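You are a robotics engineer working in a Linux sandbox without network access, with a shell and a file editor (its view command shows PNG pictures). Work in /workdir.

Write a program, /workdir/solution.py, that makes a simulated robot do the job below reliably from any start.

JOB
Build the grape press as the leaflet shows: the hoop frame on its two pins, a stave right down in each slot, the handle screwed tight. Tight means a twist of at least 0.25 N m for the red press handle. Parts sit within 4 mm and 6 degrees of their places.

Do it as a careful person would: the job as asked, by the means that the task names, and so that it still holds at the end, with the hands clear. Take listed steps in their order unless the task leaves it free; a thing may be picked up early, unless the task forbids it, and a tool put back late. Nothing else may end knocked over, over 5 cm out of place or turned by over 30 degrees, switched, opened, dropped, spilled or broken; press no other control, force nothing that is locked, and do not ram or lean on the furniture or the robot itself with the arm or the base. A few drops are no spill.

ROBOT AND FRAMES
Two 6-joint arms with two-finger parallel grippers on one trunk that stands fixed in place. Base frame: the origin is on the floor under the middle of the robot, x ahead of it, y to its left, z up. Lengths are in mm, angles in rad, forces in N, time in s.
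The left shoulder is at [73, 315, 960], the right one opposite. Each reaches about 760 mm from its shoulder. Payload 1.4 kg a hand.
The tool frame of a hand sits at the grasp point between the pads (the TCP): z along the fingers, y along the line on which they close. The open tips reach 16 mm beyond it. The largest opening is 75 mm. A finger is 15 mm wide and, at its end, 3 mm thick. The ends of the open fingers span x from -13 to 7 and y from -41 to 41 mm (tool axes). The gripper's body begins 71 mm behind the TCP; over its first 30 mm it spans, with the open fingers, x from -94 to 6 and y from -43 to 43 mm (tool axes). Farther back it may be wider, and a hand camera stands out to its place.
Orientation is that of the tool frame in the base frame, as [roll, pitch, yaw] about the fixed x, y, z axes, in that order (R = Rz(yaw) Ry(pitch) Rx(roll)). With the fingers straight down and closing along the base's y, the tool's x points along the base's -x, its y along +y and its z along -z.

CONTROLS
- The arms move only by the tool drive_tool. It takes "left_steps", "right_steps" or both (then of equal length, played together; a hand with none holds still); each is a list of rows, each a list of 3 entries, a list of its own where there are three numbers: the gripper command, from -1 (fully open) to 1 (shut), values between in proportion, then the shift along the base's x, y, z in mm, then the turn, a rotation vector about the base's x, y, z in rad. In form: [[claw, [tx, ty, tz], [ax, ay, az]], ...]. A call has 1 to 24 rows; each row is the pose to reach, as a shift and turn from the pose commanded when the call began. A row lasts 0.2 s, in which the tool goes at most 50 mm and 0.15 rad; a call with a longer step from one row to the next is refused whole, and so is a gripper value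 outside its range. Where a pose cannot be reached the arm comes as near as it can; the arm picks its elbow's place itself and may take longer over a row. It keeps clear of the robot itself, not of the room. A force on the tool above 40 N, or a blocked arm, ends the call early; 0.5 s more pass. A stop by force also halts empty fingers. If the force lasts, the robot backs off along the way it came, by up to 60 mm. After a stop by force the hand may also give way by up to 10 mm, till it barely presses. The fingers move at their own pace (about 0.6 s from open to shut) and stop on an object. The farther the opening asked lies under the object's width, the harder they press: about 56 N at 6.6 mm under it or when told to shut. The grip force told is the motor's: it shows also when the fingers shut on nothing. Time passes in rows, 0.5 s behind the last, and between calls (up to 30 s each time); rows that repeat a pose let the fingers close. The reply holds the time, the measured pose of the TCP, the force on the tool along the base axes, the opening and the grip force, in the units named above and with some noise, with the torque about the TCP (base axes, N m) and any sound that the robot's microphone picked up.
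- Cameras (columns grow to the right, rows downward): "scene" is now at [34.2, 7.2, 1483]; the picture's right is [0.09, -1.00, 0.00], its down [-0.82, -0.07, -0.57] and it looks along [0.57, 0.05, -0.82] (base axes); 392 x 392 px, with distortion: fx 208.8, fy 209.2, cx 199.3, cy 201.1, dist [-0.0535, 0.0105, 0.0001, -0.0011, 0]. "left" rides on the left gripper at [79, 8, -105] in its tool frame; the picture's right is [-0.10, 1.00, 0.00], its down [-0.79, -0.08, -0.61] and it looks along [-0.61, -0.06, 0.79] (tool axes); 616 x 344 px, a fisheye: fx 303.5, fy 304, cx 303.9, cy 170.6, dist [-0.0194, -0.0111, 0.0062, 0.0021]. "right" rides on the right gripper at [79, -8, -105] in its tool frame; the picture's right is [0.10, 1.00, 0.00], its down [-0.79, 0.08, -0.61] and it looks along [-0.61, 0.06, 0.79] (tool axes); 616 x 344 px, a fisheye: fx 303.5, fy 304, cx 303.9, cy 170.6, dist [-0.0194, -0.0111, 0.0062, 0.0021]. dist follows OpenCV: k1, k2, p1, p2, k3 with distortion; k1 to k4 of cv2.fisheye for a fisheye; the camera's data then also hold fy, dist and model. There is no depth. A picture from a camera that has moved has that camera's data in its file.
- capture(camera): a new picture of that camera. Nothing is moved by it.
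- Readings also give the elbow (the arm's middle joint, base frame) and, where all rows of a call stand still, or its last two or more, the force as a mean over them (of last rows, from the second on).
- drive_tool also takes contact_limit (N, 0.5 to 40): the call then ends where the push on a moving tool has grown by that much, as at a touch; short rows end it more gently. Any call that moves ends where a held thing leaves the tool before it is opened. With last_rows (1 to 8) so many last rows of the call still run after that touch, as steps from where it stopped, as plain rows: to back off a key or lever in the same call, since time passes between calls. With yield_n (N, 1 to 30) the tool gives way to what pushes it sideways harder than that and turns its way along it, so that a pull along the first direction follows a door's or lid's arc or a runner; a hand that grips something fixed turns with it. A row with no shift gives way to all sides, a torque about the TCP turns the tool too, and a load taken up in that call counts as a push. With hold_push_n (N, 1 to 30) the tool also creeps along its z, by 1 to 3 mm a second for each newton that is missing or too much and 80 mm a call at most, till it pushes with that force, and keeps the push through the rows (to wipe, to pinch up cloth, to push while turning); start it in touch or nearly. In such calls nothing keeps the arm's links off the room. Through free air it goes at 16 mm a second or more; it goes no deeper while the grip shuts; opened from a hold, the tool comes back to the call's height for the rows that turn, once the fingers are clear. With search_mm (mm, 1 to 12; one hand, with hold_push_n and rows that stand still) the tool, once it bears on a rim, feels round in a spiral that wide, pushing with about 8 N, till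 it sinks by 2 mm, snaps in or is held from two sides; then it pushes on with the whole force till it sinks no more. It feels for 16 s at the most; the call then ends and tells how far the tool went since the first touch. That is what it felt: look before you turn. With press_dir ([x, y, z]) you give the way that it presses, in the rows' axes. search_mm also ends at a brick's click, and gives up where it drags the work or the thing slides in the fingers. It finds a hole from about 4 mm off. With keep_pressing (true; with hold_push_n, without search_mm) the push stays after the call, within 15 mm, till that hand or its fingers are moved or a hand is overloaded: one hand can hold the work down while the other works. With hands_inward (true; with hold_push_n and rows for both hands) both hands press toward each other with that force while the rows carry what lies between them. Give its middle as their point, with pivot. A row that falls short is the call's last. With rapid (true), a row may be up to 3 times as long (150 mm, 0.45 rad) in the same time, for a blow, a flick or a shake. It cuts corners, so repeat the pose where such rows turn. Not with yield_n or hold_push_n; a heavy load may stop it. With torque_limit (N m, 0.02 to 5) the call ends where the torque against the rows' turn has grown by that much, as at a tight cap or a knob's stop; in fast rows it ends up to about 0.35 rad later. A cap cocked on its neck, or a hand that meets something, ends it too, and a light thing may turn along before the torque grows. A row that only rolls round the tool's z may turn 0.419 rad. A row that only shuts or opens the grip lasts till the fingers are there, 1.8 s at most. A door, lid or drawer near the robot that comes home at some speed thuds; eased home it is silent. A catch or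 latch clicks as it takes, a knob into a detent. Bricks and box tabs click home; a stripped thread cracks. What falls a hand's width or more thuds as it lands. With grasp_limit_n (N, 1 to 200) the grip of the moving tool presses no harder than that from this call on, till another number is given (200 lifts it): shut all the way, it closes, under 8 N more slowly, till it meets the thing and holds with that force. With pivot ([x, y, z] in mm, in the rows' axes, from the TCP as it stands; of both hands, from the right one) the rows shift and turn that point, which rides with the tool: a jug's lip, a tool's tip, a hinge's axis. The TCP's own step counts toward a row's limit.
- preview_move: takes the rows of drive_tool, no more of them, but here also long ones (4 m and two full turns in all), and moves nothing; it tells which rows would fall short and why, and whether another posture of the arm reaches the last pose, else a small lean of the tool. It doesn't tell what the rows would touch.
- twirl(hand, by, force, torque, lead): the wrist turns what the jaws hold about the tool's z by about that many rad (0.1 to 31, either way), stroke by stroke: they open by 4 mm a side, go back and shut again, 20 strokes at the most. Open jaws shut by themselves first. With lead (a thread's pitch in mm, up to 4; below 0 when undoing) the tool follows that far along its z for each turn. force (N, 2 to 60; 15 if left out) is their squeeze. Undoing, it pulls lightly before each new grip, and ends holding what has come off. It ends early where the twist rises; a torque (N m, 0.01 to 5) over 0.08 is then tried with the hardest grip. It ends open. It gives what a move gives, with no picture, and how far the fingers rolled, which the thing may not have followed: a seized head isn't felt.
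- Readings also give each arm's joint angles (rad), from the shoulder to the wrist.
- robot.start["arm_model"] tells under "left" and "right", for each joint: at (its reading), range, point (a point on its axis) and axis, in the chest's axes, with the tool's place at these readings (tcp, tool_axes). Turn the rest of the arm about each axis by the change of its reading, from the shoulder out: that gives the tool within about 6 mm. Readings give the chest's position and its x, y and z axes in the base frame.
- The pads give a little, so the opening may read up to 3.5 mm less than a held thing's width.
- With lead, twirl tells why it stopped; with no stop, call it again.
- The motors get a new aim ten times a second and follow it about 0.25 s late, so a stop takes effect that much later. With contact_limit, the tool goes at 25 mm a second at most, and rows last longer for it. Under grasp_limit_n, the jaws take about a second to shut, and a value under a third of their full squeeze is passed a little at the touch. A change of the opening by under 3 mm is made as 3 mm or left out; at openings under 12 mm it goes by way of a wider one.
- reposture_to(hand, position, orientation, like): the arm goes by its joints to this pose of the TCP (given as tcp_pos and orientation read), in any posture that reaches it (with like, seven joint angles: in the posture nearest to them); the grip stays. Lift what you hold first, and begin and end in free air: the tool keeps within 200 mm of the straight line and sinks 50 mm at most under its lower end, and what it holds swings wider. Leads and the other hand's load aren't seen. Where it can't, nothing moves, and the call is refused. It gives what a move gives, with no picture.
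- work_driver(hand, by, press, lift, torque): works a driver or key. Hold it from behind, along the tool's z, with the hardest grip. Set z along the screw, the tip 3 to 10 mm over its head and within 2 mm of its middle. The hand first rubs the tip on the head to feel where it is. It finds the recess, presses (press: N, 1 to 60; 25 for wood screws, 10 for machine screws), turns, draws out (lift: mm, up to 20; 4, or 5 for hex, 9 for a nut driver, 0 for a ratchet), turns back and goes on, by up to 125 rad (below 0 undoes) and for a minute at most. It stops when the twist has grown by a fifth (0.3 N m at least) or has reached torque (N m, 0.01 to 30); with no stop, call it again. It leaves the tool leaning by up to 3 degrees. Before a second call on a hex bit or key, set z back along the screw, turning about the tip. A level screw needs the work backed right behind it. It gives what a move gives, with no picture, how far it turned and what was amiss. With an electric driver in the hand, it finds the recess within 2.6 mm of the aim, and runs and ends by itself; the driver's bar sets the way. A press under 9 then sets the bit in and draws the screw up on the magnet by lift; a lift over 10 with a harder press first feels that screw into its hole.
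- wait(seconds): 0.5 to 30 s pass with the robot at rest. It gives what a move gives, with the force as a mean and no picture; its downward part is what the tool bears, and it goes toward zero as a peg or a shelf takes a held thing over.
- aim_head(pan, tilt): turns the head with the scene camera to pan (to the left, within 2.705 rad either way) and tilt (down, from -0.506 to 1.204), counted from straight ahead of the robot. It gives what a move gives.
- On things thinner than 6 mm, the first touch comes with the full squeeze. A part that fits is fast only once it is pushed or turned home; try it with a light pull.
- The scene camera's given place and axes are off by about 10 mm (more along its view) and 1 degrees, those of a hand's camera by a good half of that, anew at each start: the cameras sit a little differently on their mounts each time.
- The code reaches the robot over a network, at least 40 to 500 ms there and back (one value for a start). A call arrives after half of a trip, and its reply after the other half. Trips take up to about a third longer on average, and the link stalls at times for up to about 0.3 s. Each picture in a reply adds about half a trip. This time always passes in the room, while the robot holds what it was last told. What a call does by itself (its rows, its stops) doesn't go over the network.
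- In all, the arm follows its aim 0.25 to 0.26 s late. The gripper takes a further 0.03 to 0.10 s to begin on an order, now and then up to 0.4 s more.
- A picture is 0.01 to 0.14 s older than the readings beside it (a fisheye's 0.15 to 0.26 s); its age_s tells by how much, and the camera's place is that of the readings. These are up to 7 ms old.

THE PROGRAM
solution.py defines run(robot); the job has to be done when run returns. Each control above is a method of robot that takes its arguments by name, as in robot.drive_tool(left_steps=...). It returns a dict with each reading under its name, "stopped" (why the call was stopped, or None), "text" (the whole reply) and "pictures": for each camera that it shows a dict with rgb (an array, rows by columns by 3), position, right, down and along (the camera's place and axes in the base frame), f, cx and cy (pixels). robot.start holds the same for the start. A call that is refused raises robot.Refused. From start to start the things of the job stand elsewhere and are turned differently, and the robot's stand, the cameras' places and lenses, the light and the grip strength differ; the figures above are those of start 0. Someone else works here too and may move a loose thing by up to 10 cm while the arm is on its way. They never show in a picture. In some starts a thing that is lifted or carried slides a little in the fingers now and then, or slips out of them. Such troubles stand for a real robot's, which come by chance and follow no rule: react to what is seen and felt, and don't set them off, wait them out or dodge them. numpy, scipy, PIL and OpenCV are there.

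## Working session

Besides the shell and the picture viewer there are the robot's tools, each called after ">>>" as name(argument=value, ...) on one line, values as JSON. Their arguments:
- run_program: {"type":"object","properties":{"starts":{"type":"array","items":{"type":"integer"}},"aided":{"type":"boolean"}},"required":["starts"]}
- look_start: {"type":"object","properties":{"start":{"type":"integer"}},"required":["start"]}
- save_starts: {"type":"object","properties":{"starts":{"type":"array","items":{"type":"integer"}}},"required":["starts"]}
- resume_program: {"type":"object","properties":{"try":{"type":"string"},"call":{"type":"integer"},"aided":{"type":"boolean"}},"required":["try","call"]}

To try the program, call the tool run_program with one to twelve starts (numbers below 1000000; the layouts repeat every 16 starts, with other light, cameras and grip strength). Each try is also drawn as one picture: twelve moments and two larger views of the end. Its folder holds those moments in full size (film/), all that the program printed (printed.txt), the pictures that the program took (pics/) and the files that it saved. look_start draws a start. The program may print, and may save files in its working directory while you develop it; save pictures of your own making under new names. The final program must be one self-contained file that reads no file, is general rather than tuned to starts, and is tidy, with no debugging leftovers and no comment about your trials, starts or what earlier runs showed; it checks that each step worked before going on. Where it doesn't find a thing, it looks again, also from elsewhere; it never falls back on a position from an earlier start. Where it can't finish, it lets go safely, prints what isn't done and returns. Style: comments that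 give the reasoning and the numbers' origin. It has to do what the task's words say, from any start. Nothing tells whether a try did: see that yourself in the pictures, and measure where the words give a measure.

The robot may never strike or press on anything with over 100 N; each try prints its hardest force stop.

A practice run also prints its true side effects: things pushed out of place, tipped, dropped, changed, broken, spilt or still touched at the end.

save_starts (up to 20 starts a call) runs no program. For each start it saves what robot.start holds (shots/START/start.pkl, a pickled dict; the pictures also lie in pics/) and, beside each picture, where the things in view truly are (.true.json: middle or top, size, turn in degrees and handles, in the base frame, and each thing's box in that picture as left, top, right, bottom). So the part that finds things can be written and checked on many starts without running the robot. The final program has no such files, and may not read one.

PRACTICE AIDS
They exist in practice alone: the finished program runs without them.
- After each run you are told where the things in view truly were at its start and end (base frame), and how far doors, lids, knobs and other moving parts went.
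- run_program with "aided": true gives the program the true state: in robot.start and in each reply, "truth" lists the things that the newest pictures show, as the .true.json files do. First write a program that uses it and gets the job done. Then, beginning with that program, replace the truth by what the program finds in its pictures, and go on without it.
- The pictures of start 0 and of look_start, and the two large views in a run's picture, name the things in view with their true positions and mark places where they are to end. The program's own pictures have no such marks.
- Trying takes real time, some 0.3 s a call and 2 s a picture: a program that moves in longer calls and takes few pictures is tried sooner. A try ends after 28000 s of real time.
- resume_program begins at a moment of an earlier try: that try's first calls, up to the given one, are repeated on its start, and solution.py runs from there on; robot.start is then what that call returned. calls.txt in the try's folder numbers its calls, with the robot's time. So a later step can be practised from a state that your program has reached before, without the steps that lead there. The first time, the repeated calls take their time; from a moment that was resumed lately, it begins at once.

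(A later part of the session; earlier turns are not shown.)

```bash
cd /workdir; cat src/g_hands.py
```

```text
# ----------------------------------------------------------------------------------------------
# Handling the parts
# ----------------------------------------------------------------------------------------------

class Hands:
    """Moving about, looking, taking and putting. One arm works at a time; the other waits aside."""

    def __init__(self, robot):
        self.world = World(robot)
        self.arms, self.parked, self.grip = self.world.arms, set(), None
        self.back = np.inf  # how far ahead the base stood at first: the leaflet stands behind that

    def nearest_arm(self, point):
        return min(self.arms, key=lambda arm: arm.distance(point))

    def other(self, arm):
        return self.arms[1 - self.arms.index(arm)]

    def park(self, arm):
        """Folds the arm to its own side, out of the head camera's view of the job."""
        if arm not in self.parked:
            arm.resync()
            side = np.sign(arm.axis[1])
            azimuth = side * max(1.25, 1.3 + side * self.world.ahead)
            goal = joints_for(arm.side, pose(tool_axes(azimuth, 0.0), arm.axis + 230.0 * toward(azimuth) + 1020.0 * UP))
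            arm.follow(Room(self.world, arm).route(goal, arm.width, pace=45.0))
            self.parked.add(arm)

    def travel(self, arm, T, opening=None, alone=True):
        if alone:
            self.park(self.other(arm))
        self.parked.discard(arm)
        arm.resync()
        path = Room(self.world, arm).route(arm.solve(T), max(arm.width, opening or 0.0))
        if opening is not None:
            arm.aim_grip(opening)
        arm.settle(T, path, rounds=1)

    def viewpoints(self, arm, target, distances=(330.0, 280.0, 400.0)):
        """Poses, the best first, from which the arm's camera sees the target between or under the fingers."""
        room, options = Room(self.world, arm, ignore=self.arms), []
        for far, swing, tilt in itertools.product(distances, (0.0, -0.4, 0.4, -0.8, 0.8, -1.4, 1.4), (-0.25, 0.0, 0.2, 0.4, 0.55)):
            R = tool_axes(bearing(target - arm.axis) + swing, tilt)
            T = pose(R, target - R @ (CAMERA + far * unit([-0.4, 0.0, 0.9])))
            cost = awkwardness(arm, [T]) + 0.3 * tilt + 0.4 * (tilt < 0.0) + 0.004 * abs(far - distances[0])
            if (cost < np.inf and arm.distance(T[:3, 3]) > 200.0 and T[:3, 3] @ toward(self.world.ahead) < self.back + 100.0
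                    and room.gap(T, OPEN) >= room.AMPLE):
                options.append((cost, swing, T))
        options.sort(key=lambda option: option[0])
        swings = [swing for _, swing, _ in options]
        return [T for k, (_, swing, T) in enumerate(options) if swing not in swings[:k]]

    def inspect(self, arm, target, distances=(330.0, 280.0, 400.0)):
        """Goes to one viewpoint after the other, for as long as the caller wants more."""
        for T in self.viewpoints(arm, target, distances):
            self.travel(arm, T, OPEN)
            yield T

    def see(self, arm, part, hanging=0.0):
        """Measures a part from where the arm is, or else from elsewhere."""
        T, covariance = part.local.copy(), self.world.filter.own_doubt(part).copy()
        for _ in itertools.chain([None], itertools.islice(self.inspect(arm, part.middle, (260.0, 330.0)), 3)):
            seen = self.world.look(arm, part, hanging=hanging)[1]
            if part in seen and (part.parent is None or part.parent in seen):
                return
            if part.parent is not None:
                self.world.put(part, part.parent.T @ T, part.parent, covariance)
        raise Setback(f'the {part.kind} is not to be seen where it should be')

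    def expect(self, part, place, turn=0.0):
        """Notes a part as lying in its place, with the doubt of one that has just been let go."""
        self.world.put(part, spun(pose_of(place), turn), place.parent, doubt(1.0, 0.0, 0.0, 3.0) if place.parent is None else doubt(0.6, 2.0, 1.0, 3.0))

    def sight(self, arm, part):
        """Looks at a part that is about to be touched. Returns how far it is from where it was thought to be."""
        was = apply(inv(arm.T) @ part.T, part.shape.box)
        self.world.filter.widen(part, doubt(1.0, 0.0, 0.0, 1.0))
        seen = self.world.look(arm, part)[1]
        if part in seen or (part.parent in seen and part.seen < ENOUGH_POINTS):
            return np.linalg.norm(apply(inv(arm.T) @ part.T, part.shape.box) - was, axis=1).max()
        self.world.sure.discard(part)
        self.see(arm, part)
        return np.inf

    def take(self, part, place):
        """Takes the part with a grip that suits its place, and lifts it. Returns the Grip, or None if none suits."""
        world = self.world
        for _ in range(4):
            grip = choose_grip(world, self.arms, part, place)
            if grip is None:
                return None
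            arm = grip.arm

            def tool(lift):
                return shifted(spun(part.T, grip.turn) @ grip.G, lift * UP)

            self.travel(arm, tool(55.0), grip.hold.opening)
            if self.sight(arm, part) > 25.0:
                continue
            over = part.shape.box[1, 2] - grip.hold.tips + 9.0
            arm.settle(tool(over), arm.line(tool(over), 15.0), rounds=1)
            if self.sight(arm, part) < 10.0:
                break
        else:
            raise Setback(f'the {part.kind} does not stay put')
        arm.settle(tool(over))
        if arm.slide(-over * UP, 9.0, insist=2.0)[2] < -6.0:
            arm.slide(over * UP)
            raise Setback(f'the fingers came down on the {part.kind}')
        arm.open_to(0.0)
        if not -5.0 < arm.width - grip.hold.width < 3.0:
            arm.open_to(grip.hold.opening)
            arm.slide(over * UP)
            raise Setback(f'the fingers missed the {part.kind}')
        # The pads centre and square the part; along them it stays as it stood.
        slip = step_between(np.eye(4), inv(arm.T) @ spun(part.T, grip.turn) @ grip.G) * [1, 0, 1, 0, 1, 0]
        held = moved(np.eye(4), slip) @ inv(grip.G)
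        # A part that is taken out of the press again must come all the way up.
        lift = 55.0 if part.parent is not place.parent or part.parent is None else max(pose_of(place)[2, 3] + place.entry - part.at[2], 20.0)
        world.put(part, arm.T @ held, arm, carried(np.diag([1.0, 0.4, 1.0, 0.01, 0.025, 0.01]) ** 2, held[:3, 3] - PINCH))
        arm.load, self.grip = part, grip
        arm.slide(lift * UP)
        self.check_load(arm)
        return grip

    def check_load(self, arm):
        """Looks, and measures how the load sits in the fingers. Returns what was seen."""
        part = arm.load
        seen = self.world.look(arm, part)[1]
        if part not in seen:
            raise Setback(f'the {part.kind} is not in the fingers as it was')
        return seen

    @staticmethod
    def tool_over(grip, place, lift):
        return shifted(spun(pose_of(place), grip.place_turn), lift * UP) @ inv(grip.arm.load.local)

    def post_watcher(self, arm):
        """Has the other arm look from the side at the foot of the arm's load. Returns it, or None if it has no such view."""
        watcher, foot = self.other(arm), arm.load.at
        room, options = Room(self.world, watcher), []
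        for T in self.viewpoints(watcher, foot, (300.0, 360.0, 430.0, 500.0)):
            way = bearing(foot - apply(T, CAMERA))
            if room.gap(T, OPEN) >= room.AMPLE and abs(wrap(way - bearing(foot - arm.axis))) > 0.6:  # clear of the forearm
                # It sees best what goes across its view, and a load swings across the line on which the fingers close.
                options.append((0.15 * len(options) - abs(toward(way) @ arm.T[:3, 1]), T))
        if options:
            self.travel(watcher, min(options, key=lambda option: option[0])[1], OPEN, alone=False)
        return watcher if options else None

    def bring_over(self, grip, place, watcher):
        """Holds the load truly over its place."""
        arm = grip.arm
        for _ in range(3):
            self.check_load(arm)
            if watcher is not None:
                self.world.look(watcher, arm.load)
            T = self.tool_over(grip, place, place.entry)
            far = np.linalg.norm(step_between(arm.T, T) * [1, 1, 1, 100, 100, 100])
            if far > 40.0:
                self.travel(arm, T, alone=False)
            else:
                arm.settle(T, arm.line(T, 12.0) if far > 8.0 else ())
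            if far < 4.0:
                break

    def enter(self, grip, place, depth):
        """Carries the load over and lowers it by the depth. Where it meets a rim or glances off, it comes up and is
        aimed anew, with the other arm watching. Beyond a lean of 28 degrees, a hand's camera sees neither a stave's
        foot nor its slot, so the other arm watches from the first."""
        arm, part, watcher = grip.arm, grip.arm.load, None
        self.travel(arm, self.tool_over(grip, place, place.entry))
        for tries in range(5):
            if watcher is None and (tries or (part.kind == 'stave' and -grip.G[2, 2] < np.cos(np.radians(28)))):
                watcher = self.post_watcher(arm)
            self.bring_over(grip, place, watcher)
            short = arm.slide(-depth * UP, 6.0, insist=1.0)
            astray = part.kind == 'stave' and np.hypot(*short[:2]) > 3.5
            if part.kind == 'stave' and watcher is not None and part in self.world.look(watcher, part)[1]:
                astray = np.hypot(*(part.at - pose_of(place)[:3, 3])[:2]) > 6.0  # beside the hoop, it is 13 mm off
            if short[2] > -8.0 and not astray:
                return
            arm.slide(depth * UP)
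        raise Setback(f'the {part.kind} does not go in')

    def find_pins(self, grip, place):
        """Lowers the frame all the way. Where it stays on top of its pins, it comes up and is turned a little."""
        arm = grip.arm
        for turn in (0.0, 0.04, -0.04, 0.08, -0.08, 0.0):
            if arm.shortfall()[2] > -7.0:
                return
            arm.slide(30.0 * UP)
            self.check_load(arm)
            arm.settle(self.tool_over(grip._replace(place_turn=grip.place_turn + turn), place, 30.0))
            arm.slide(-30.0 * UP, 6.0, insist=2.0)
        raise Setback('the frame does not go on its pins')

    def put(self, grip, place):
        """Lowers the load into its place as far as the hand has room, and lets go."""
        arm = grip.arm
        self.enter(grip, place, 26.0)
        room, release = Room(self.world, arm), place.slack
        for lift in np.arange(place.slack, -0.1, -2.0):
            poses = [self.tool_over(grip, place, lift - down) for down in (0.0, 4.0)]
            if awkwardness(arm, poses) == np.inf or min(room.gap(T, grip.hold.opening) for T in poses) < 2.5:
                break
            release = lift
        with contextlib.suppress(Setback):  # the load is guided by now, and what becomes of it will be seen
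            arm.slide((release + 26.0 - place.entry) * UP, 10.0, insist=2.0)
        if arm.load.kind == 'frame' and place.parent is not None:
            self.find_pins(grip, place)
        self.let_go(grip, place)

    def let_go(self, grip, place):
        arm, part = grip.arm, grip.arm.load
        clear = self.tool_over(grip, place, max(place.entry, 45.0))[2, 3]
        arm.load = None
        self.expect(part, place, grip.place_turn)
        arm.follow([arm.aim])
        arm.open_to(min(grip.hold.opening, grip.hold.width + place.play))
        arm.rise(clear - arm.pose_at(arm.aim)[2, 3])
        self.see(arm, part, hanging=place.entry - 10.0)

    def touch(self, part, options, width, ignore=()):
        """Puts the fingertips on the part in the best of the options, which a function gives by what is known
        then (see choose_touch). Returns the arm and its shift; or None if there is no way."""
        for _ in range(4):
            chosen, planned = choose_touch(self.world, options(), width, ignore), part.T
            if chosen is None:
                return None
            arm, T, shift = chosen
            self.travel(arm, shifted(T, 45.0 * UP), width)
            if self.sight(arm, part) < 20.0:
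                T = shifted(T, apply(part.T @ inv(planned), T[:3, 3]) - T[:3, 3] + 45.0 * UP)
                arm.settle(T, rounds=2)
                arm.slide(-45.0 * UP, 10.0, insist=2.0)
                return arm, shift
        raise Setback(f'the {part.kind} does not stay put')

    def lift_off(self, arm, part, gone, turn_doubt):
        """Lifts the fingertips from a part that they have drawn about that far, and looks where it has got to."""
        self.world.put(part, shifted(part.T, gone * [1, 1, 0]), None, doubt(12.0, 0.0, 0.0, turn_doubt))
        arm.rise(55.0)
        self.see(arm, part)


class Mover(Hands):
    """Finding things, and getting them within reach."""

    def __init__(self, robot):
        super().__init__(robot)
        self.top = None  # the outline within which things may be put

    def free_places(self, part, shunned=()):
        """Rows of x, y and yaw at which the part can lie on the table, clear of other things and the shunned outlines."""
        grid, rows = np.mgrid[-200.0:800.0:15.0, -900.0:900.0:15.0].reshape(2, -1).T, []
        grid = grid[(depth_in(self.top, grid) > 20.0) & (grid @ toward(self.world.ahead)[:2] < self.back)]
        for yaw in yaws(20, 180) if ALIKE[part.kind] is BOTH_WAYS else (0.0,):
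            outline = turned(hull(np.concatenate(part.shape.corners)), yaw)
            spots = grid[depth_in(self.top, grid[:, None] + outline).min(1) > 8.0]
            for taken in [*shunned] + [other.footprint() for other in self.world.standing() if other is not part]:
                spots = spots[depth_in(taken[:, None] - outline, spots) < -15.0]
            rows.append(np.c_[spots, np.full(len(spots), yaw)])
        return np.concatenate(rows)

    def spare_places(self, part, arms, shunned=()):
        """Some unlike places, the handiest for the arms first, at which to leave the part for a while."""
        if part.kind == 'stave':
            rack = self.world.one('rack')
            free = [Place(rack, pocket, 34.0, 0.0, BOTH_WAYS) for pocket in POCKETS
                    if all(np.linalg.norm((stave.at - apply(rack.T, pocket[:3, 3]))[:2]) > 20.0
                           for stave in self.world.all('stave') if stave.parent is rack)]
            return sorted(free, key=lambda place: max(arm.distance(pose_of(place)[:3, 3]) for arm in arms))
        rows, chosen = self.free_places(part, shunned), []
        # An arm works best at about 430 mm from its axis, with the fingers heading away from that.
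        headings = rows[:, 2] - bearing((rows[:, :2] - arms[0].axis[:2]).T) + np.array([[hold.heading] for hold in HOLDS[part.kind]])
        off = (np.max([np.abs(arm.distance(rows) - 430.0) for arm in arms], 0)
               + 100.0 * np.abs(wrap(headings, np.pi)).min(0) * (ALIKE[part.kind] is BOTH_WAYS))
        for x, y, yaw in rows[np.argsort(off)]:
            if len(chosen) < 30 and all(np.hypot(x - a, y - b) + 60.0 * abs(wrap(yaw - c, np.pi)) > 40.0 for a, b, c in chosen):
                chosen.append((x, y, yaw))
        return [Place(None, upright(x, y, TABLE_Z, yaw), 30.0, 0.0, ALIKE[part.kind]) for x, y, yaw in chosen]

    def set_aside(self, part, place, shunned=()):
        """Lays the part where it can be taken anew for the place. Returns whether there was such a spot."""
        world, goal = self.world, part.T if place is None else pose_of(place)
        takers = sorted((arm for arm in self.arms if choose_grip(world, [arm], part, None)), key=lambda arm: arm.distance(goal[:3, 3]))
        for giver in sorted(self.arms, key=lambda arm: arm.distance(goal[:3, 3])) if takers else ():
            for between in self.spare_places(part, [giver, takers[0]], shunned):
                grip = self.take(part, between) if choose_grip(world, [giver], part, place, where=pose_of(between)) else None
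                if grip is not None:
                    self.put(grip, between)
                    return True
        return False

    def drag(self, part):
        """Draws a small part nearer with shut fingers. Returns whether there was a way."""
        def options():
            outward = bearing(part.at - self.nearest_arm(part.at).axis)
            shifts = np.array([-far * toward(outward + swing) for far in (75.0, 50.0) for swing in np.arange(-1.2, 1.3, 0.3)])
            # Other small parts in the way are just nudged along.
            costs = shifts @ toward(outward) / 60.0 + sum(np.where(hit, 1.5 if other.kind in SMALL else np.inf, 0.0)
                                                          for other, hit in in_the_way(self.world, part, shifts).items())
            return [(costs[k] + cost, T, shifts[k]) for k in np.argsort(costs)[:8] if costs[k] < np.inf
                    for cost, T in drag_poses(part, outward, shifts[k])]

        touched = self.touch(part, options, 0.0, ignore=[part]) if part.kind in SMALL else None
        if touched is None:
            return False
        arm, shift = touched
        start, began = arm.pose_at(arm.aim), arm.at
        # The tips press down with 4 N, and lead by the 2 N at which such a part then slides.
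        press, pull = (wrench_of(force, start[:3, :3] @ TIPS) for force in (-4.0 * UP, 2.2 * unit(shift)))
        with contextlib.suppress(Setback):  # if the part sticks, what has been gained is kept
            arm.follow([arm.aim] * 3, press, hold=0)
            arm.follow([arm.aim, *arm.line(shifted(start, shift), 8.0)], press + pull)
        arm.follow([arm.solve(shifted(start, (arm.at - began) * [1, 1, 0]))], hold=0)
        self.lift_off(arm, part, arm.at - began, 25.0)
        return True

    def pull(self, base, goal):
        """Pinches a wall on that side of the base, and slides the base to the goal. Returns whether there was a way."""
        def options():
            shift = (goal - base.at) * [1, 1, 0]
            # Held off its line of travel, the base would swing round.
            offs = [abs(wrap(np.arctan2(hold.y, hold.x) + base.yaw - bearing(shift))) for hold in WALLS]
            # Pads that sit askew on the wall creep off it, so they are trusted for a short way only.
            short = shift * min(1.0, 50.0 / np.linalg.norm(shift))
            return [(1.5 * off + 0.3 * tilt + 2.0 * abs(sideways), base.T @ tool_on(hold, tilt, sideways), short if sideways else shift)
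                    for hold, off in zip(WALLS, offs) if off < 0.5 for tilt in TILTS[:7] for sideways in (0.0, -0.15, 0.15, -0.3, 0.3)]

        touched = self.touch(base, options, 19.0)
        if touched is None:
            return False
        arm, shift = touched
        way, began, rest = unit(shift), arm.at, np.inf
        arm.open_to(0.0)
        with contextlib.suppress(Setback):  # if the base sticks, what has been gained is kept
            while 1.0 < arm.width < 12.0:
                # The base slides at about 17 N, which stretch the arm by 6 mm. Asked for 26 N, the tool creeps 4 mm a row.
                before, rest = rest, (began + shift - arm.at) @ way + 6.0
                if not 6.0 < rest < before - 2.0:
                    break
                if before == np.inf:
                    arm.follow([arm.aim] * 3, wrench_of(10.0 * way - 2.0 * UP), hold=0)
                arm.drive(np.zeros((int(np.clip(rest / 4.0, 3, 14)), 6)), hold_push_n=26.0, press_dir=way.tolist())
        arm.resync()
        gone = arm.at - began
        arm.open_to(19.0)
        self.world.unturned.add(base)
        self.lift_off(arm, base, gone, 8.0)
        return True

    def fetch(self, parts, place):
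        """Takes one of the parts with a grip that suits the place. If there is none, one of them is first laid elsewhere."""
        # Beyond 680 mm the arm is nearly straight, and too unsure to grip.
        for _ in range(3):
            if self.nearest_arm(parts[0].at).distance(parts[0].at) < 680.0 or not self.drag(parts[0]):
                break
        for _ in range(7):
            for part in parts:
                grip = self.take(part, place)
                if grip is not None:
                    return grip
            if not (any(self.set_aside(part, place) for part in parts)
                    or any(self.drag(part) for part in parts if not choose_grip(self.world, self.arms, part, None))):
                break
        raise Setback(f'no grip gets a {parts[0].kind} to its place')

    def search(self):
        """Goes on looking till every part has been found, and has been confirmed from near."""
        world, world.ghosts = self.world, []
        lookouts = [(arm, arm.axis + far * toward(world.ahead + swing) + TABLE_Z * UP)
                    for arm in self.arms for far in (290.0, 520.0) for swing in (0.0, -0.6, 0.6, -1.2, 1.2)]
        for _ in range(30):
            body = next((body for body in world.standing() if body not in world.sure), None)
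            # The small parts are laid out together, so what is missing is likely near the others.
            near = np.mean([other.at for other in world.bodies if other.kind in SMALL] or [np.zeros(3)], 0)
            lookouts.sort(key=lambda lookout: np.linalg.norm(lookout[1] - near) + 1e4 * (depth_in(world.table(), lookout[1]) < -80.0))
            if body is not None:
                self.confirm(body)
            elif world.missing() and lookouts:
                arm, target = lookouts.pop(0)
                for _ in itertools.islice(self.inspect(arm, target, (400.0, 330.0, 470.0)), 1):
                    world.discover(world.look(arm)[0])
                    world.discover(world.survey_view())  # the arm no longer hides from the head what it did
            else:
                break
        if world.missing():
            raise Setback(f'not to be found: {", ".join(world.missing())}')

    def seek_stave(self):
        """Looks whether a stave that has been lost stands in one of the rack's free pockets."""
        world, rack = self.world, self.world.one('rack')
        arm, stave = self.nearest_arm(rack.at), Body('stave', SHAPES['stave'], np.eye(4))
        for _ in itertools.islice(self.inspect(arm, rack.at + 70.0 * UP), 4):
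            view, fits = world.look(arm)[0], []
            for place in self.spare_places(stave, [arm]):
                self.expect(stave, place)
                fits.append((world.try_fit(view, [stave])[0] * (stave.seen >= 50), place))
            match, place = max(fits, key=lambda entry: entry[0])
            if match > 0.65:
                return self.expect(stave, place)
            world.forget(stave)
        raise Setback('a stave is not to be found')

    def confirm(self, body):
        """Looks at a body from near, and forgets it if it isn't there."""
        world, seen = self.world, []
        for arm in sorted(self.arms, key=lambda arm: arm.distance(body.at)):
            for _ in itertools.islice(self.inspect(arm, body.middle, (330.0, 400.0, 470.0)), 2):
                view, found = world.look(arm)
                world.discover(view)
                seen.append(body in found)
                if body in world.sure:
                    return
        if any(seen) or not seen or any(rider in world.sure for rider in world.group(body)):
            world.sure.add(body)
        else:
            world.forget(body)
            world.ghosts.append(body)

    def free_hand(self, arm):
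        """After a setback: lifts the hand clear, and puts down what it still holds."""
        part = arm.load
        if part is not None and arm.width < 4.0:
            self.world.forget(part)
            arm.load = part = None
        if part is None and arm.claw == 1.0 and arm.width > 4.0:
            arm.open_to(arm.width + 12.0)
        lowest = arm.at[2] - 16.0 if part is None else apply(part.T, part.shape.points)[:, 2].min()
        arm.rise(np.clip(TABLE_Z + SPINDLE_TOP + 10.0 - lowest, 0.0, 45.0 if part is None else 160.0))
        if part is not None:
            self.world.look(arm, part)
            room = Room(self.world, arm, ignore=self.arms)
            for place in self.spare_places(part, [arm]):
                cost, turn = best_turn(room, pose_of(place), place.turns, inv(part.local), (0.0, place.entry), self.grip.hold.opening)
                if cost < np.inf:
                    return self.put(self.grip._replace(place_turn=turn), place)
            raise Setback(f'there is no place for the {part.kind} in the {arm.side} hand')
```

```bash
cd /workdir; cat src/h_job.py
```

```text
# ----------------------------------------------------------------------------------------------
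# The job
# ----------------------------------------------------------------------------------------------

HANDLE_Z = 162.0  # the top of the collar; each part lies on the one before
# Where a fingertip presses on a part that isn't down: how far from its middle, and how high.
PRESS_AT = {'strainer': (24.0, 3.4), 'board': (28.0, 15.4), 'block': (20.0, 18.0), 'collar': (13.0, 22.0), 'frame': (74.0, FRAME_TOP)}
CRANK = np.array([-2.0, 0.0, 2.0])  # the spot of the shut fingers that bears on the handle's rod; nearer the tips they ride over it
CRANK_AT = 42.0  # from the spindle: between the hub and the ball


def misfit(part, place):
    """By how much a part stands higher than its place, leans, and is turned."""
    off = inv(place.local) @ part.local
    return off[2, 3], np.linalg.norm(off[:2, 2]), abs(wrap(bearing(off[:3, 0]), np.pi)) * (place.turns is BOTH_WAYS)


class Job(Mover):

    @property
    def base(self):
        return self.world.one('base')

    def survey(self):
        """Finds all parts with the head's camera, and sets each arm's camera right against them."""
        world = self.world
        for arm in self.arms:
            self.park(arm)
        world.discover(world.survey_view())
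        for base, arm in itertools.product(world.all('base'), self.arms):
            self.back = base.at @ toward(world.ahead) + 20.0
            for _ in self.inspect(arm, base.at + 40.0 * UP, (380.0, 450.0, 520.0)):
                view, seen = world.look(arm, base)
                if base in seen:
                    world.discover(view)
                    break
        self.search()
        self.back = self.base.at @ toward(world.ahead) + 20.0
        self.top = np.concatenate([hull(world.table(surely=True))] + [body.footprint() for body in world.standing()])

    def best_shift(self):
        """Where to slide the base, and the small parts that lie in that way.

        The arm that takes the staves must reach all slots, which it does well up to 500 mm from the spindle and
        hardly at 560. The other parts can be handed over if their arm is too far, but that takes time."""
        world, base = self.world, self.base
        shifts = np.r_[np.zeros((1, 3)), np.mgrid[-240.0:240.0:12.0, -240.0:240.0:12.0, 0:1].reshape(3, -1).T]
        spots, far = base.at + shifts, np.linalg.norm(shifts, axis=1)
        stave_arm = self.nearest_arm(world.one('rack').at)
        parts_arm = self.nearest_arm(np.mean([body.at for body in world.standing() if body.kind in SMALL], 0))
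        cost = (2.0 * (np.maximum(stave_arm.distance(spots) - 485.0, 0.0) / 50.0) ** 2 + 1.2 * ramp(parts_arm.distance(spots), 505.0, 600.0)
                + 0.2 * (far > 0.0) + 0.002 * far)
        cost[(depth_in(self.top, spots) < PAN_RADIUS) & (far > 0.0)] = np.inf  # its feet stand under the rim
        hits = in_the_way(world, base, shifts, 20.0)
        best = np.argmin(cost + sum(np.where(hit, 0.25 if other.kind in SMALL else np.inf, 0.0) for other, hit in hits.items()))
        return shifts[best], [other for other, hit in hits.items() if hit[best]]

    def bring_base(self):
        base = self.base
        for _ in range(8):
            shift, blockers = self.best_shift()
            if np.linalg.norm(shift) < 25.0:
                return
            if blockers:
                swept = hull([base.footprint() + along * shift[:2] + 16.0 * toward(a)[:2] for along in (0, 1) for a in yaws(90, 360)])
                if not self.set_aside(blockers[0], None, [swept]):
                    raise Setback(f'there is no room for the {blockers[0].kind} that is in the way of the base')
            elif not self.pull(base, base.at + shift):
                raise Setback('the base cannot be pulled nearer')

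    def loose(self, kind):
        return [part for part in self.world.all(kind) if part.parent is not self.base]

    def placed(self, kind, place):
        """The part that has been put in the place, or None."""
        apart = {part: np.abs(part.local[:3, 3] - place.local[:3, 3]) for part in self.world.all(kind) if part.parent is self.base}
        return next((part for part, d in apart.items() if max(d[:2]) < 15.0 and (kind != 'block' or d[2] < 9.0)), None)

    def install(self, kind, place, order):
        """Brings a part of the kind to the place, unless one is there, and sees to it that it sits right."""
        if self.placed(kind, place) is None:
            if len(self.world.all(kind)) < 12 and kind == 'stave':
                self.seek_stave()
            for body in [self.base] + self.loose(kind):
                if body in self.world.unturned:
                    self.see(self.nearest_arm(body.at), body)
            self.put(self.fetch(sorted(self.loose(kind), key=order), place), place)
        self.put_right(self.placed(kind, place), place)

    def put_right(self, part, place):
        """Presses, turns or puts in anew a part that doesn't sit right."""
        if part not in self.world.sure:
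            self.expect(part, place, wrap(part.yaw - bearing(pose_of(place)[:3, 0])))
            self.see(self.nearest_arm(part.at), part, hanging=place.entry - 10.0)
        for tries in range(6):
            high, tilt, turn = misfit(part, place)
            # The job allows 4 mm and 6 degrees; the rest is left for the error of the look. The wide frame leans least.
            if high < (3.0 if tries == 0 else 4.0) and tilt < (0.035 if part.kind == 'frame' else 0.07):
                if turn < 0.055 or part.kind != 'block':
                    return
                self.square(part, place)
            elif tries % 3 < 2:
                self.press_down(part, place)
            elif (grip := self.take(part, place)) is not None:
                self.put(grip, place)
        raise Setback(f'the {part.kind} does not sit right')

    def press_down(self, part, place):
        def options():
            inward = [bearing(arm.axis - part.at) for arm in self.arms]
            if part.kind == 'stave':
                points = [apply(part.T, [0.0, 0.0, STAVE_LENGTH])]
            else:
                points = [apply(part.T, PRESS_AT[part.kind][0] * toward(angle) + PRESS_AT[part.kind][1] * UP) for angle in yaws(180, 360)]
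            return [(tilt, tips_at(point, angle + np.pi + swing, tilt), np.zeros(3))
                    for point in points for angle in inward for swing in (0.0, -0.6, 0.6) for tilt in TILTS[:9]]

        touched = self.touch(part, options, 0.0, ignore=[part])
        if touched is None:
            raise Setback(f'the {part.kind} stands too high and is out of reach')
        arm = touched[0]
        for force in (3.0, 6.0):
            arm.follow([arm.solve(arm.T)] * 3, wrench_of(-force * UP, arm.T[:3, :3] @ TIPS))
        arm.follow([arm.solve(arm.T)] * 2)
        arm.slide(45.0 * UP)
        self.expect(part, place, wrap(part.yaw - bearing(pose_of(place)[:3, 0])))
        self.see(arm, part, hanging=place.entry - 10.0)

    def square(self, block, place):
        """Turns a block into line about the spindle, by closing the fingers on its end."""
        hold = Hold(0.0, -30.0, 0.0, 8.0, 34.0, 52.0)
        touched = self.touch(self.base, lambda: [(0.5 * tilt, spun(pose_of(place), turn) @ tool_on(hold, tilt), np.zeros(3))
                                                 for turn in BOTH_WAYS for tilt in TILTS[:-2]], hold.opening)
        if touched is None:
            raise Setback('the block is askew and out of reach')
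        arm = touched[0]
        arm.open_to(hold.width - 2.0)
        arm.open_to(hold.opening)
        self.expect(block, place)
        arm.slide(45.0 * UP)
        self.see(arm, block)

    def on_spindle(self, kind, z, yaw=0.0):
        entry = SPINDLE_TOP + 10.0 - z
        return Place(self.base, upright(0.0, 0.0, z, yaw), entry, min(66.0, entry - 30.0), ALIKE[kind])

    def stack(self, kind, z, yaw=0.0):
        # The part nearest to the base is most in the way.
        self.install(kind, self.on_spindle(kind, z, yaw), lambda part: np.linalg.norm(part.at - self.base.at))

    def check_blocks(self):
        """Fingers pass close by the two upper blocks, and may have turned them."""
        for k in (1, 2):
            place = self.on_spindle('block', 86.0 + 18.0 * k, k * np.pi / 2)
            block = self.placed('block', place)
            self.world.put(block, block.T, self.base, doubt(0.6, 0.5, 0.3, 5.0))
            self.put_right(block, place._replace(entry=0.0))

    def seat_frame(self):
        self.world.unturned.add(self.base)  # the pins leave little room for an error in its yaw
        self.install('frame', Place(self.base, upright(0.0, 0.0, PAN_FLOOR), SPINDLE_TOP + 11.0 - PAN_FLOOR, 0.0, BOTH_WAYS, 5.5), id)

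    def set_stave(self, slot):
        angle = slot * np.pi / 6
        place = Place(self.base, upright(*(SLOT_AT * toward(angle))[:2], PAN_FLOOR, angle + np.pi / 2), FRAME_TOP + 9.0, 36.0, BOTH_WAYS)
        # The staves nearest to the base are kept for last: only they may be within reach of both arms.
        self.install('stave', place, lambda part: -np.linalg.norm(part.at - self.base.at))

    def start_handle(self):
        """Sets the handle on the spindle's tip and turns it on, pressing lightly, as far as the wrist goes."""
        place = Place(self.base, upright(0.0, 0.0, HANDLE_Z), SPINDLE_TOP + 10.0 - HANDLE_Z, 10.0, ANY_WAY)
        if self.placed('handle', place) is not None:
            return
        grip = self.fetch([self.world.one('handle')], place)
        arm, room = grip.arm, Room(self.world, grip.arm)

        def cost(turn):
            poses = [self.tool_over(grip._replace(place_turn=turn), place, lift) for lift in (8.0, place.entry)]
            return awkwardness(arm, poses) if room.gap(poses[0], grip.hold.opening) > 3.0 else np.inf

        limit = cost(grip.place_turn) + 0.7
        last, first = (list(itertools.takewhile(lambda turn: cost(turn) <= limit, grip.place_turn + way * yaws(5, 65)))[-1] for way in (-1, 1))
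        self.enter(grip._replace(place_turn=first), place, 20.0)  # it comes to rest on the thread after 16 mm
        on = shifted(arm.pose_at(arm.aim), -arm.shortfall()[2] * UP)
        about = upright(*self.base.at)
        with contextlib.suppress(Setback):  # once on the thread, it must not be lifted again
            arm.follow([arm.aim] + [arm.solve(spun(about, -turn) @ inv(about) @ on) for turn in np.arange(0.0, first - last, 0.075)], wrench_of(-3.0 * UP))
            arm.follow([arm.aim])
        here = upright(0.0, 0.0, arm.load.at[2] - TABLE_Z, arm.load.yaw - self.base.yaw)
        self.let_go(grip._replace(place_turn=0.0), place._replace(local=here, entry=0.0))

    def crank_pose(self, arm, angle, z, tilt):
        R = tool_axes(bearing(self.base.at - arm.axis), tilt)
        return pose(R, self.base.at + CRANK_AT * toward(angle) + (z + HANDLE_ARM_Z) * UP - R @ CRANK)

    def crank_angle(self, arm):
        return bearing(apply(arm.T, CRANK) - self.base.at)

    def engage(self):
        """Lowers shut fingers midway between the rods, behind the one that runs away from the arm or to its left.
        Returns the arm, the fingers' angle about the spindle and their tilt."""
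        handle, arm = self.world.one('handle'), self.nearest_arm(self.base.at)
        if handle in self.world.unturned:
            self.see(arm, handle)
        z, heading, room = handle.local[2, 3], bearing(self.base.at - arm.axis), Room(self.world, arm, ignore=[handle, *self.arms])
        # At about 40 degrees the hand's body passes over the hub, and its camera over the staves.
        for tilt in np.radians([40, 35, 45, 30, 50, 25]):
            circle = [self.crank_pose(arm, angle, HANDLE_Z, tilt) for angle in yaws(30, 360)]
            if awkwardness(arm, circle) < 1.0 and min(room.gap(T, 0.0) for T in circle) > 3.0:
                break
        else:
            raise Setback('the fingers cannot go round the spindle')
        angle = heading + 0.2 + (handle.yaw - heading - 0.2) % np.pi + np.pi / 2
        self.travel(arm, self.crank_pose(arm, angle, z + 45.0, tilt), 0.0)
        if arm.slide(-45.0 * UP, insist=2.0)[2] < -5.0:
            arm.slide(45.0 * UP)
            self.world.unturned.add(handle)
            raise Setback('the fingers came down on the handle')
        return arm, angle, tilt

    def engaged(self, arm, z):
        """Whether the fingers are still on the circle on which they bear on a rod of the handle at the height z."""
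        spot = apply(arm.T, CRANK) - self.base.at
        return abs(np.hypot(*spot[:2]) - CRANK_AT) < 10.0 and spot[2] - z - HANDLE_ARM_Z < 7.5

    def disengage(self, arm, tilt):
        handle, angle = self.world.one('handle'), self.crank_angle(arm)
        z = handle.local[2, 3]
        arm.follow([arm.solve(self.crank_pose(arm, angle + back, z, tilt)) for back in (0.0, 0.0, 0.2, 0.4)])
        arm.slide(45.0 * UP)
        self.world.unturned.add(handle)
        self.see(arm, handle)

    def follow_handle(self, arm, z):
        """The rod lies about 0.35 rad ahead of the middle of the fingers that push it."""
        handle = self.world.one('handle')
        self.world.put(handle, upright(*self.base.at[:2], TABLE_Z + z, self.crank_angle(arm) - 0.35), self.base, doubt(0.5, 2.5, 0.7, 12.0))

    def run_down(self):
        """Cranks the handle round with the fingers till it stalls on the collar. The thread's pitch is 2 mm."""
        handle = self.world.one('handle')
        arm, angle, tilt = self.engage()
        heading, z = bearing(self.base.at - arm.axis), handle.local[2, 3]
        for eighth in range(1, 8 * 10):
            angles, z = angle - np.pi / 16 * np.arange(1, 5), max(z - 0.25, HANDLE_Z)
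            # 2 N turn the free handle. Pulled toward the arm, the leaning fingers would ride up without a push down.
            forces = [2.0 * toward(a - np.pi / 2) for a in angles]
            arm.follow([arm.solve(self.crank_pose(arm, a, z, tilt)) for a in angles],
                       np.array([wrench_of(f + np.tan(tilt) * min(f @ toward(heading), 0.0) * UP) for f in forces]))
            angle = angles[-1]
            stalled = wrap(self.crank_angle(arm) - angle) > 0.45  # running free, they lag by 0.15 at most
            if stalled or eighth % 8 == 0:
                self.follow_handle(arm, z)
            if stalled:
                break
            if eighth % 8 == 0:
                self.world.look(arm, handle)
                z = handle.local[2, 3]
        self.disengage(arm, tilt)
        if not stalled or abs(handle.local[2, 3] - HANDLE_Z) > 2.5:
            raise Setback('the handle has not come down on the collar')

    def tighten(self):
        """Pushes the rod with 12 N at 42 mm: twice the twist that is asked for, and too little to slide the base."""
        handle = self.world.one('handle')
        arm, angle, tilt = self.engage()
        angles = angle - np.linspace(0.0, np.pi / 2 - 0.35, 9)
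        arm.follow([arm.solve(self.crank_pose(arm, a, HANDLE_Z, tilt)) for a in angles])
        angle = angles[-1]
        forces, before = [3.0, 6.0, 8.0, 10.0, 11.0, 12.0, 12.0, 12.0], np.nan
        while forces and self.engaged(arm, HANDLE_Z):
            force = forces.pop(0)
            arm.follow([arm.solve(self.crank_pose(arm, angle, HANDLE_Z, tilt))] * 2, wrench_of(force * toward(angle - 0.35 - np.pi / 2)))
            before, angle = angle, self.crank_angle(arm)
        held = self.engaged(arm, HANDLE_Z) and abs(wrap(angle - before)) < 0.08
        self.follow_handle(arm, HANDLE_Z)
        self.disengage(arm, tilt)
        if not held or abs(handle.local[2, 3] - HANDLE_Z) > 2.5:
            raise Setback('the handle did not stand up to the push')

    def steps(self):
        return ([('survey', self.survey, ()), ('base', self.bring_base, ()),
                 ('strainer', self.stack, ('strainer', 34.0)), ('board', self.stack, ('board', 56.0))]
                + [(f'block {k + 1}', self.stack, ('block', 86.0 + 18.0 * k, k * np.pi / 2)) for k in range(3)]
                + [('frame', self.seat_frame, ()), ('blocks in line', self.check_blocks, ())]
                + [(f'stave {k + 1}', self.set_stave, (k,)) for k in range(12)]
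                + [('blocks in line', self.check_blocks, ()), ('collar', self.stack, ('collar', 140.0)), ('handle', self.start_handle, ()),
                   ('running the handle down', self.run_down, ()), ('tightening', self.tighten, ())])

    def withdraw(self):
        for arm in self.arms:
            if arm not in self.parked:
                self.free_hand(arm)
        for arm in self.arms:
            self.park(arm)

    def recover(self):
        """Frees the hands, and finds anew what is not where it was."""
        world = self.world
        self.withdraw()
        view, seen = world.look(None)
        world.sure -= {body for body in world.standing() if body not in seen}
        world.discover(view)
        self.search()

    def attempt(self, name, step, arguments):
        """Does a step, with a fresh start after each setback. Returns whether it is done."""
        for tries in range(6):
            try:
                if tries and self.top is not None:
                    self.recover()
                step(*arguments)
                return True
            except Setback as setback:
                print(f'{name}: {setback}')
        return False


def run(robot):
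    job = Job(robot)
    steps = job.steps()
    left = [name for name, _, _ in itertools.dropwhile(lambda step: job.attempt(*step), steps)]
    try:
        job.withdraw()
    except Setback as setback:
        print(f'withdrawing: {setback}')
    print('Not done: ' + ', '.join(left) if left else 'The press is built.')
```

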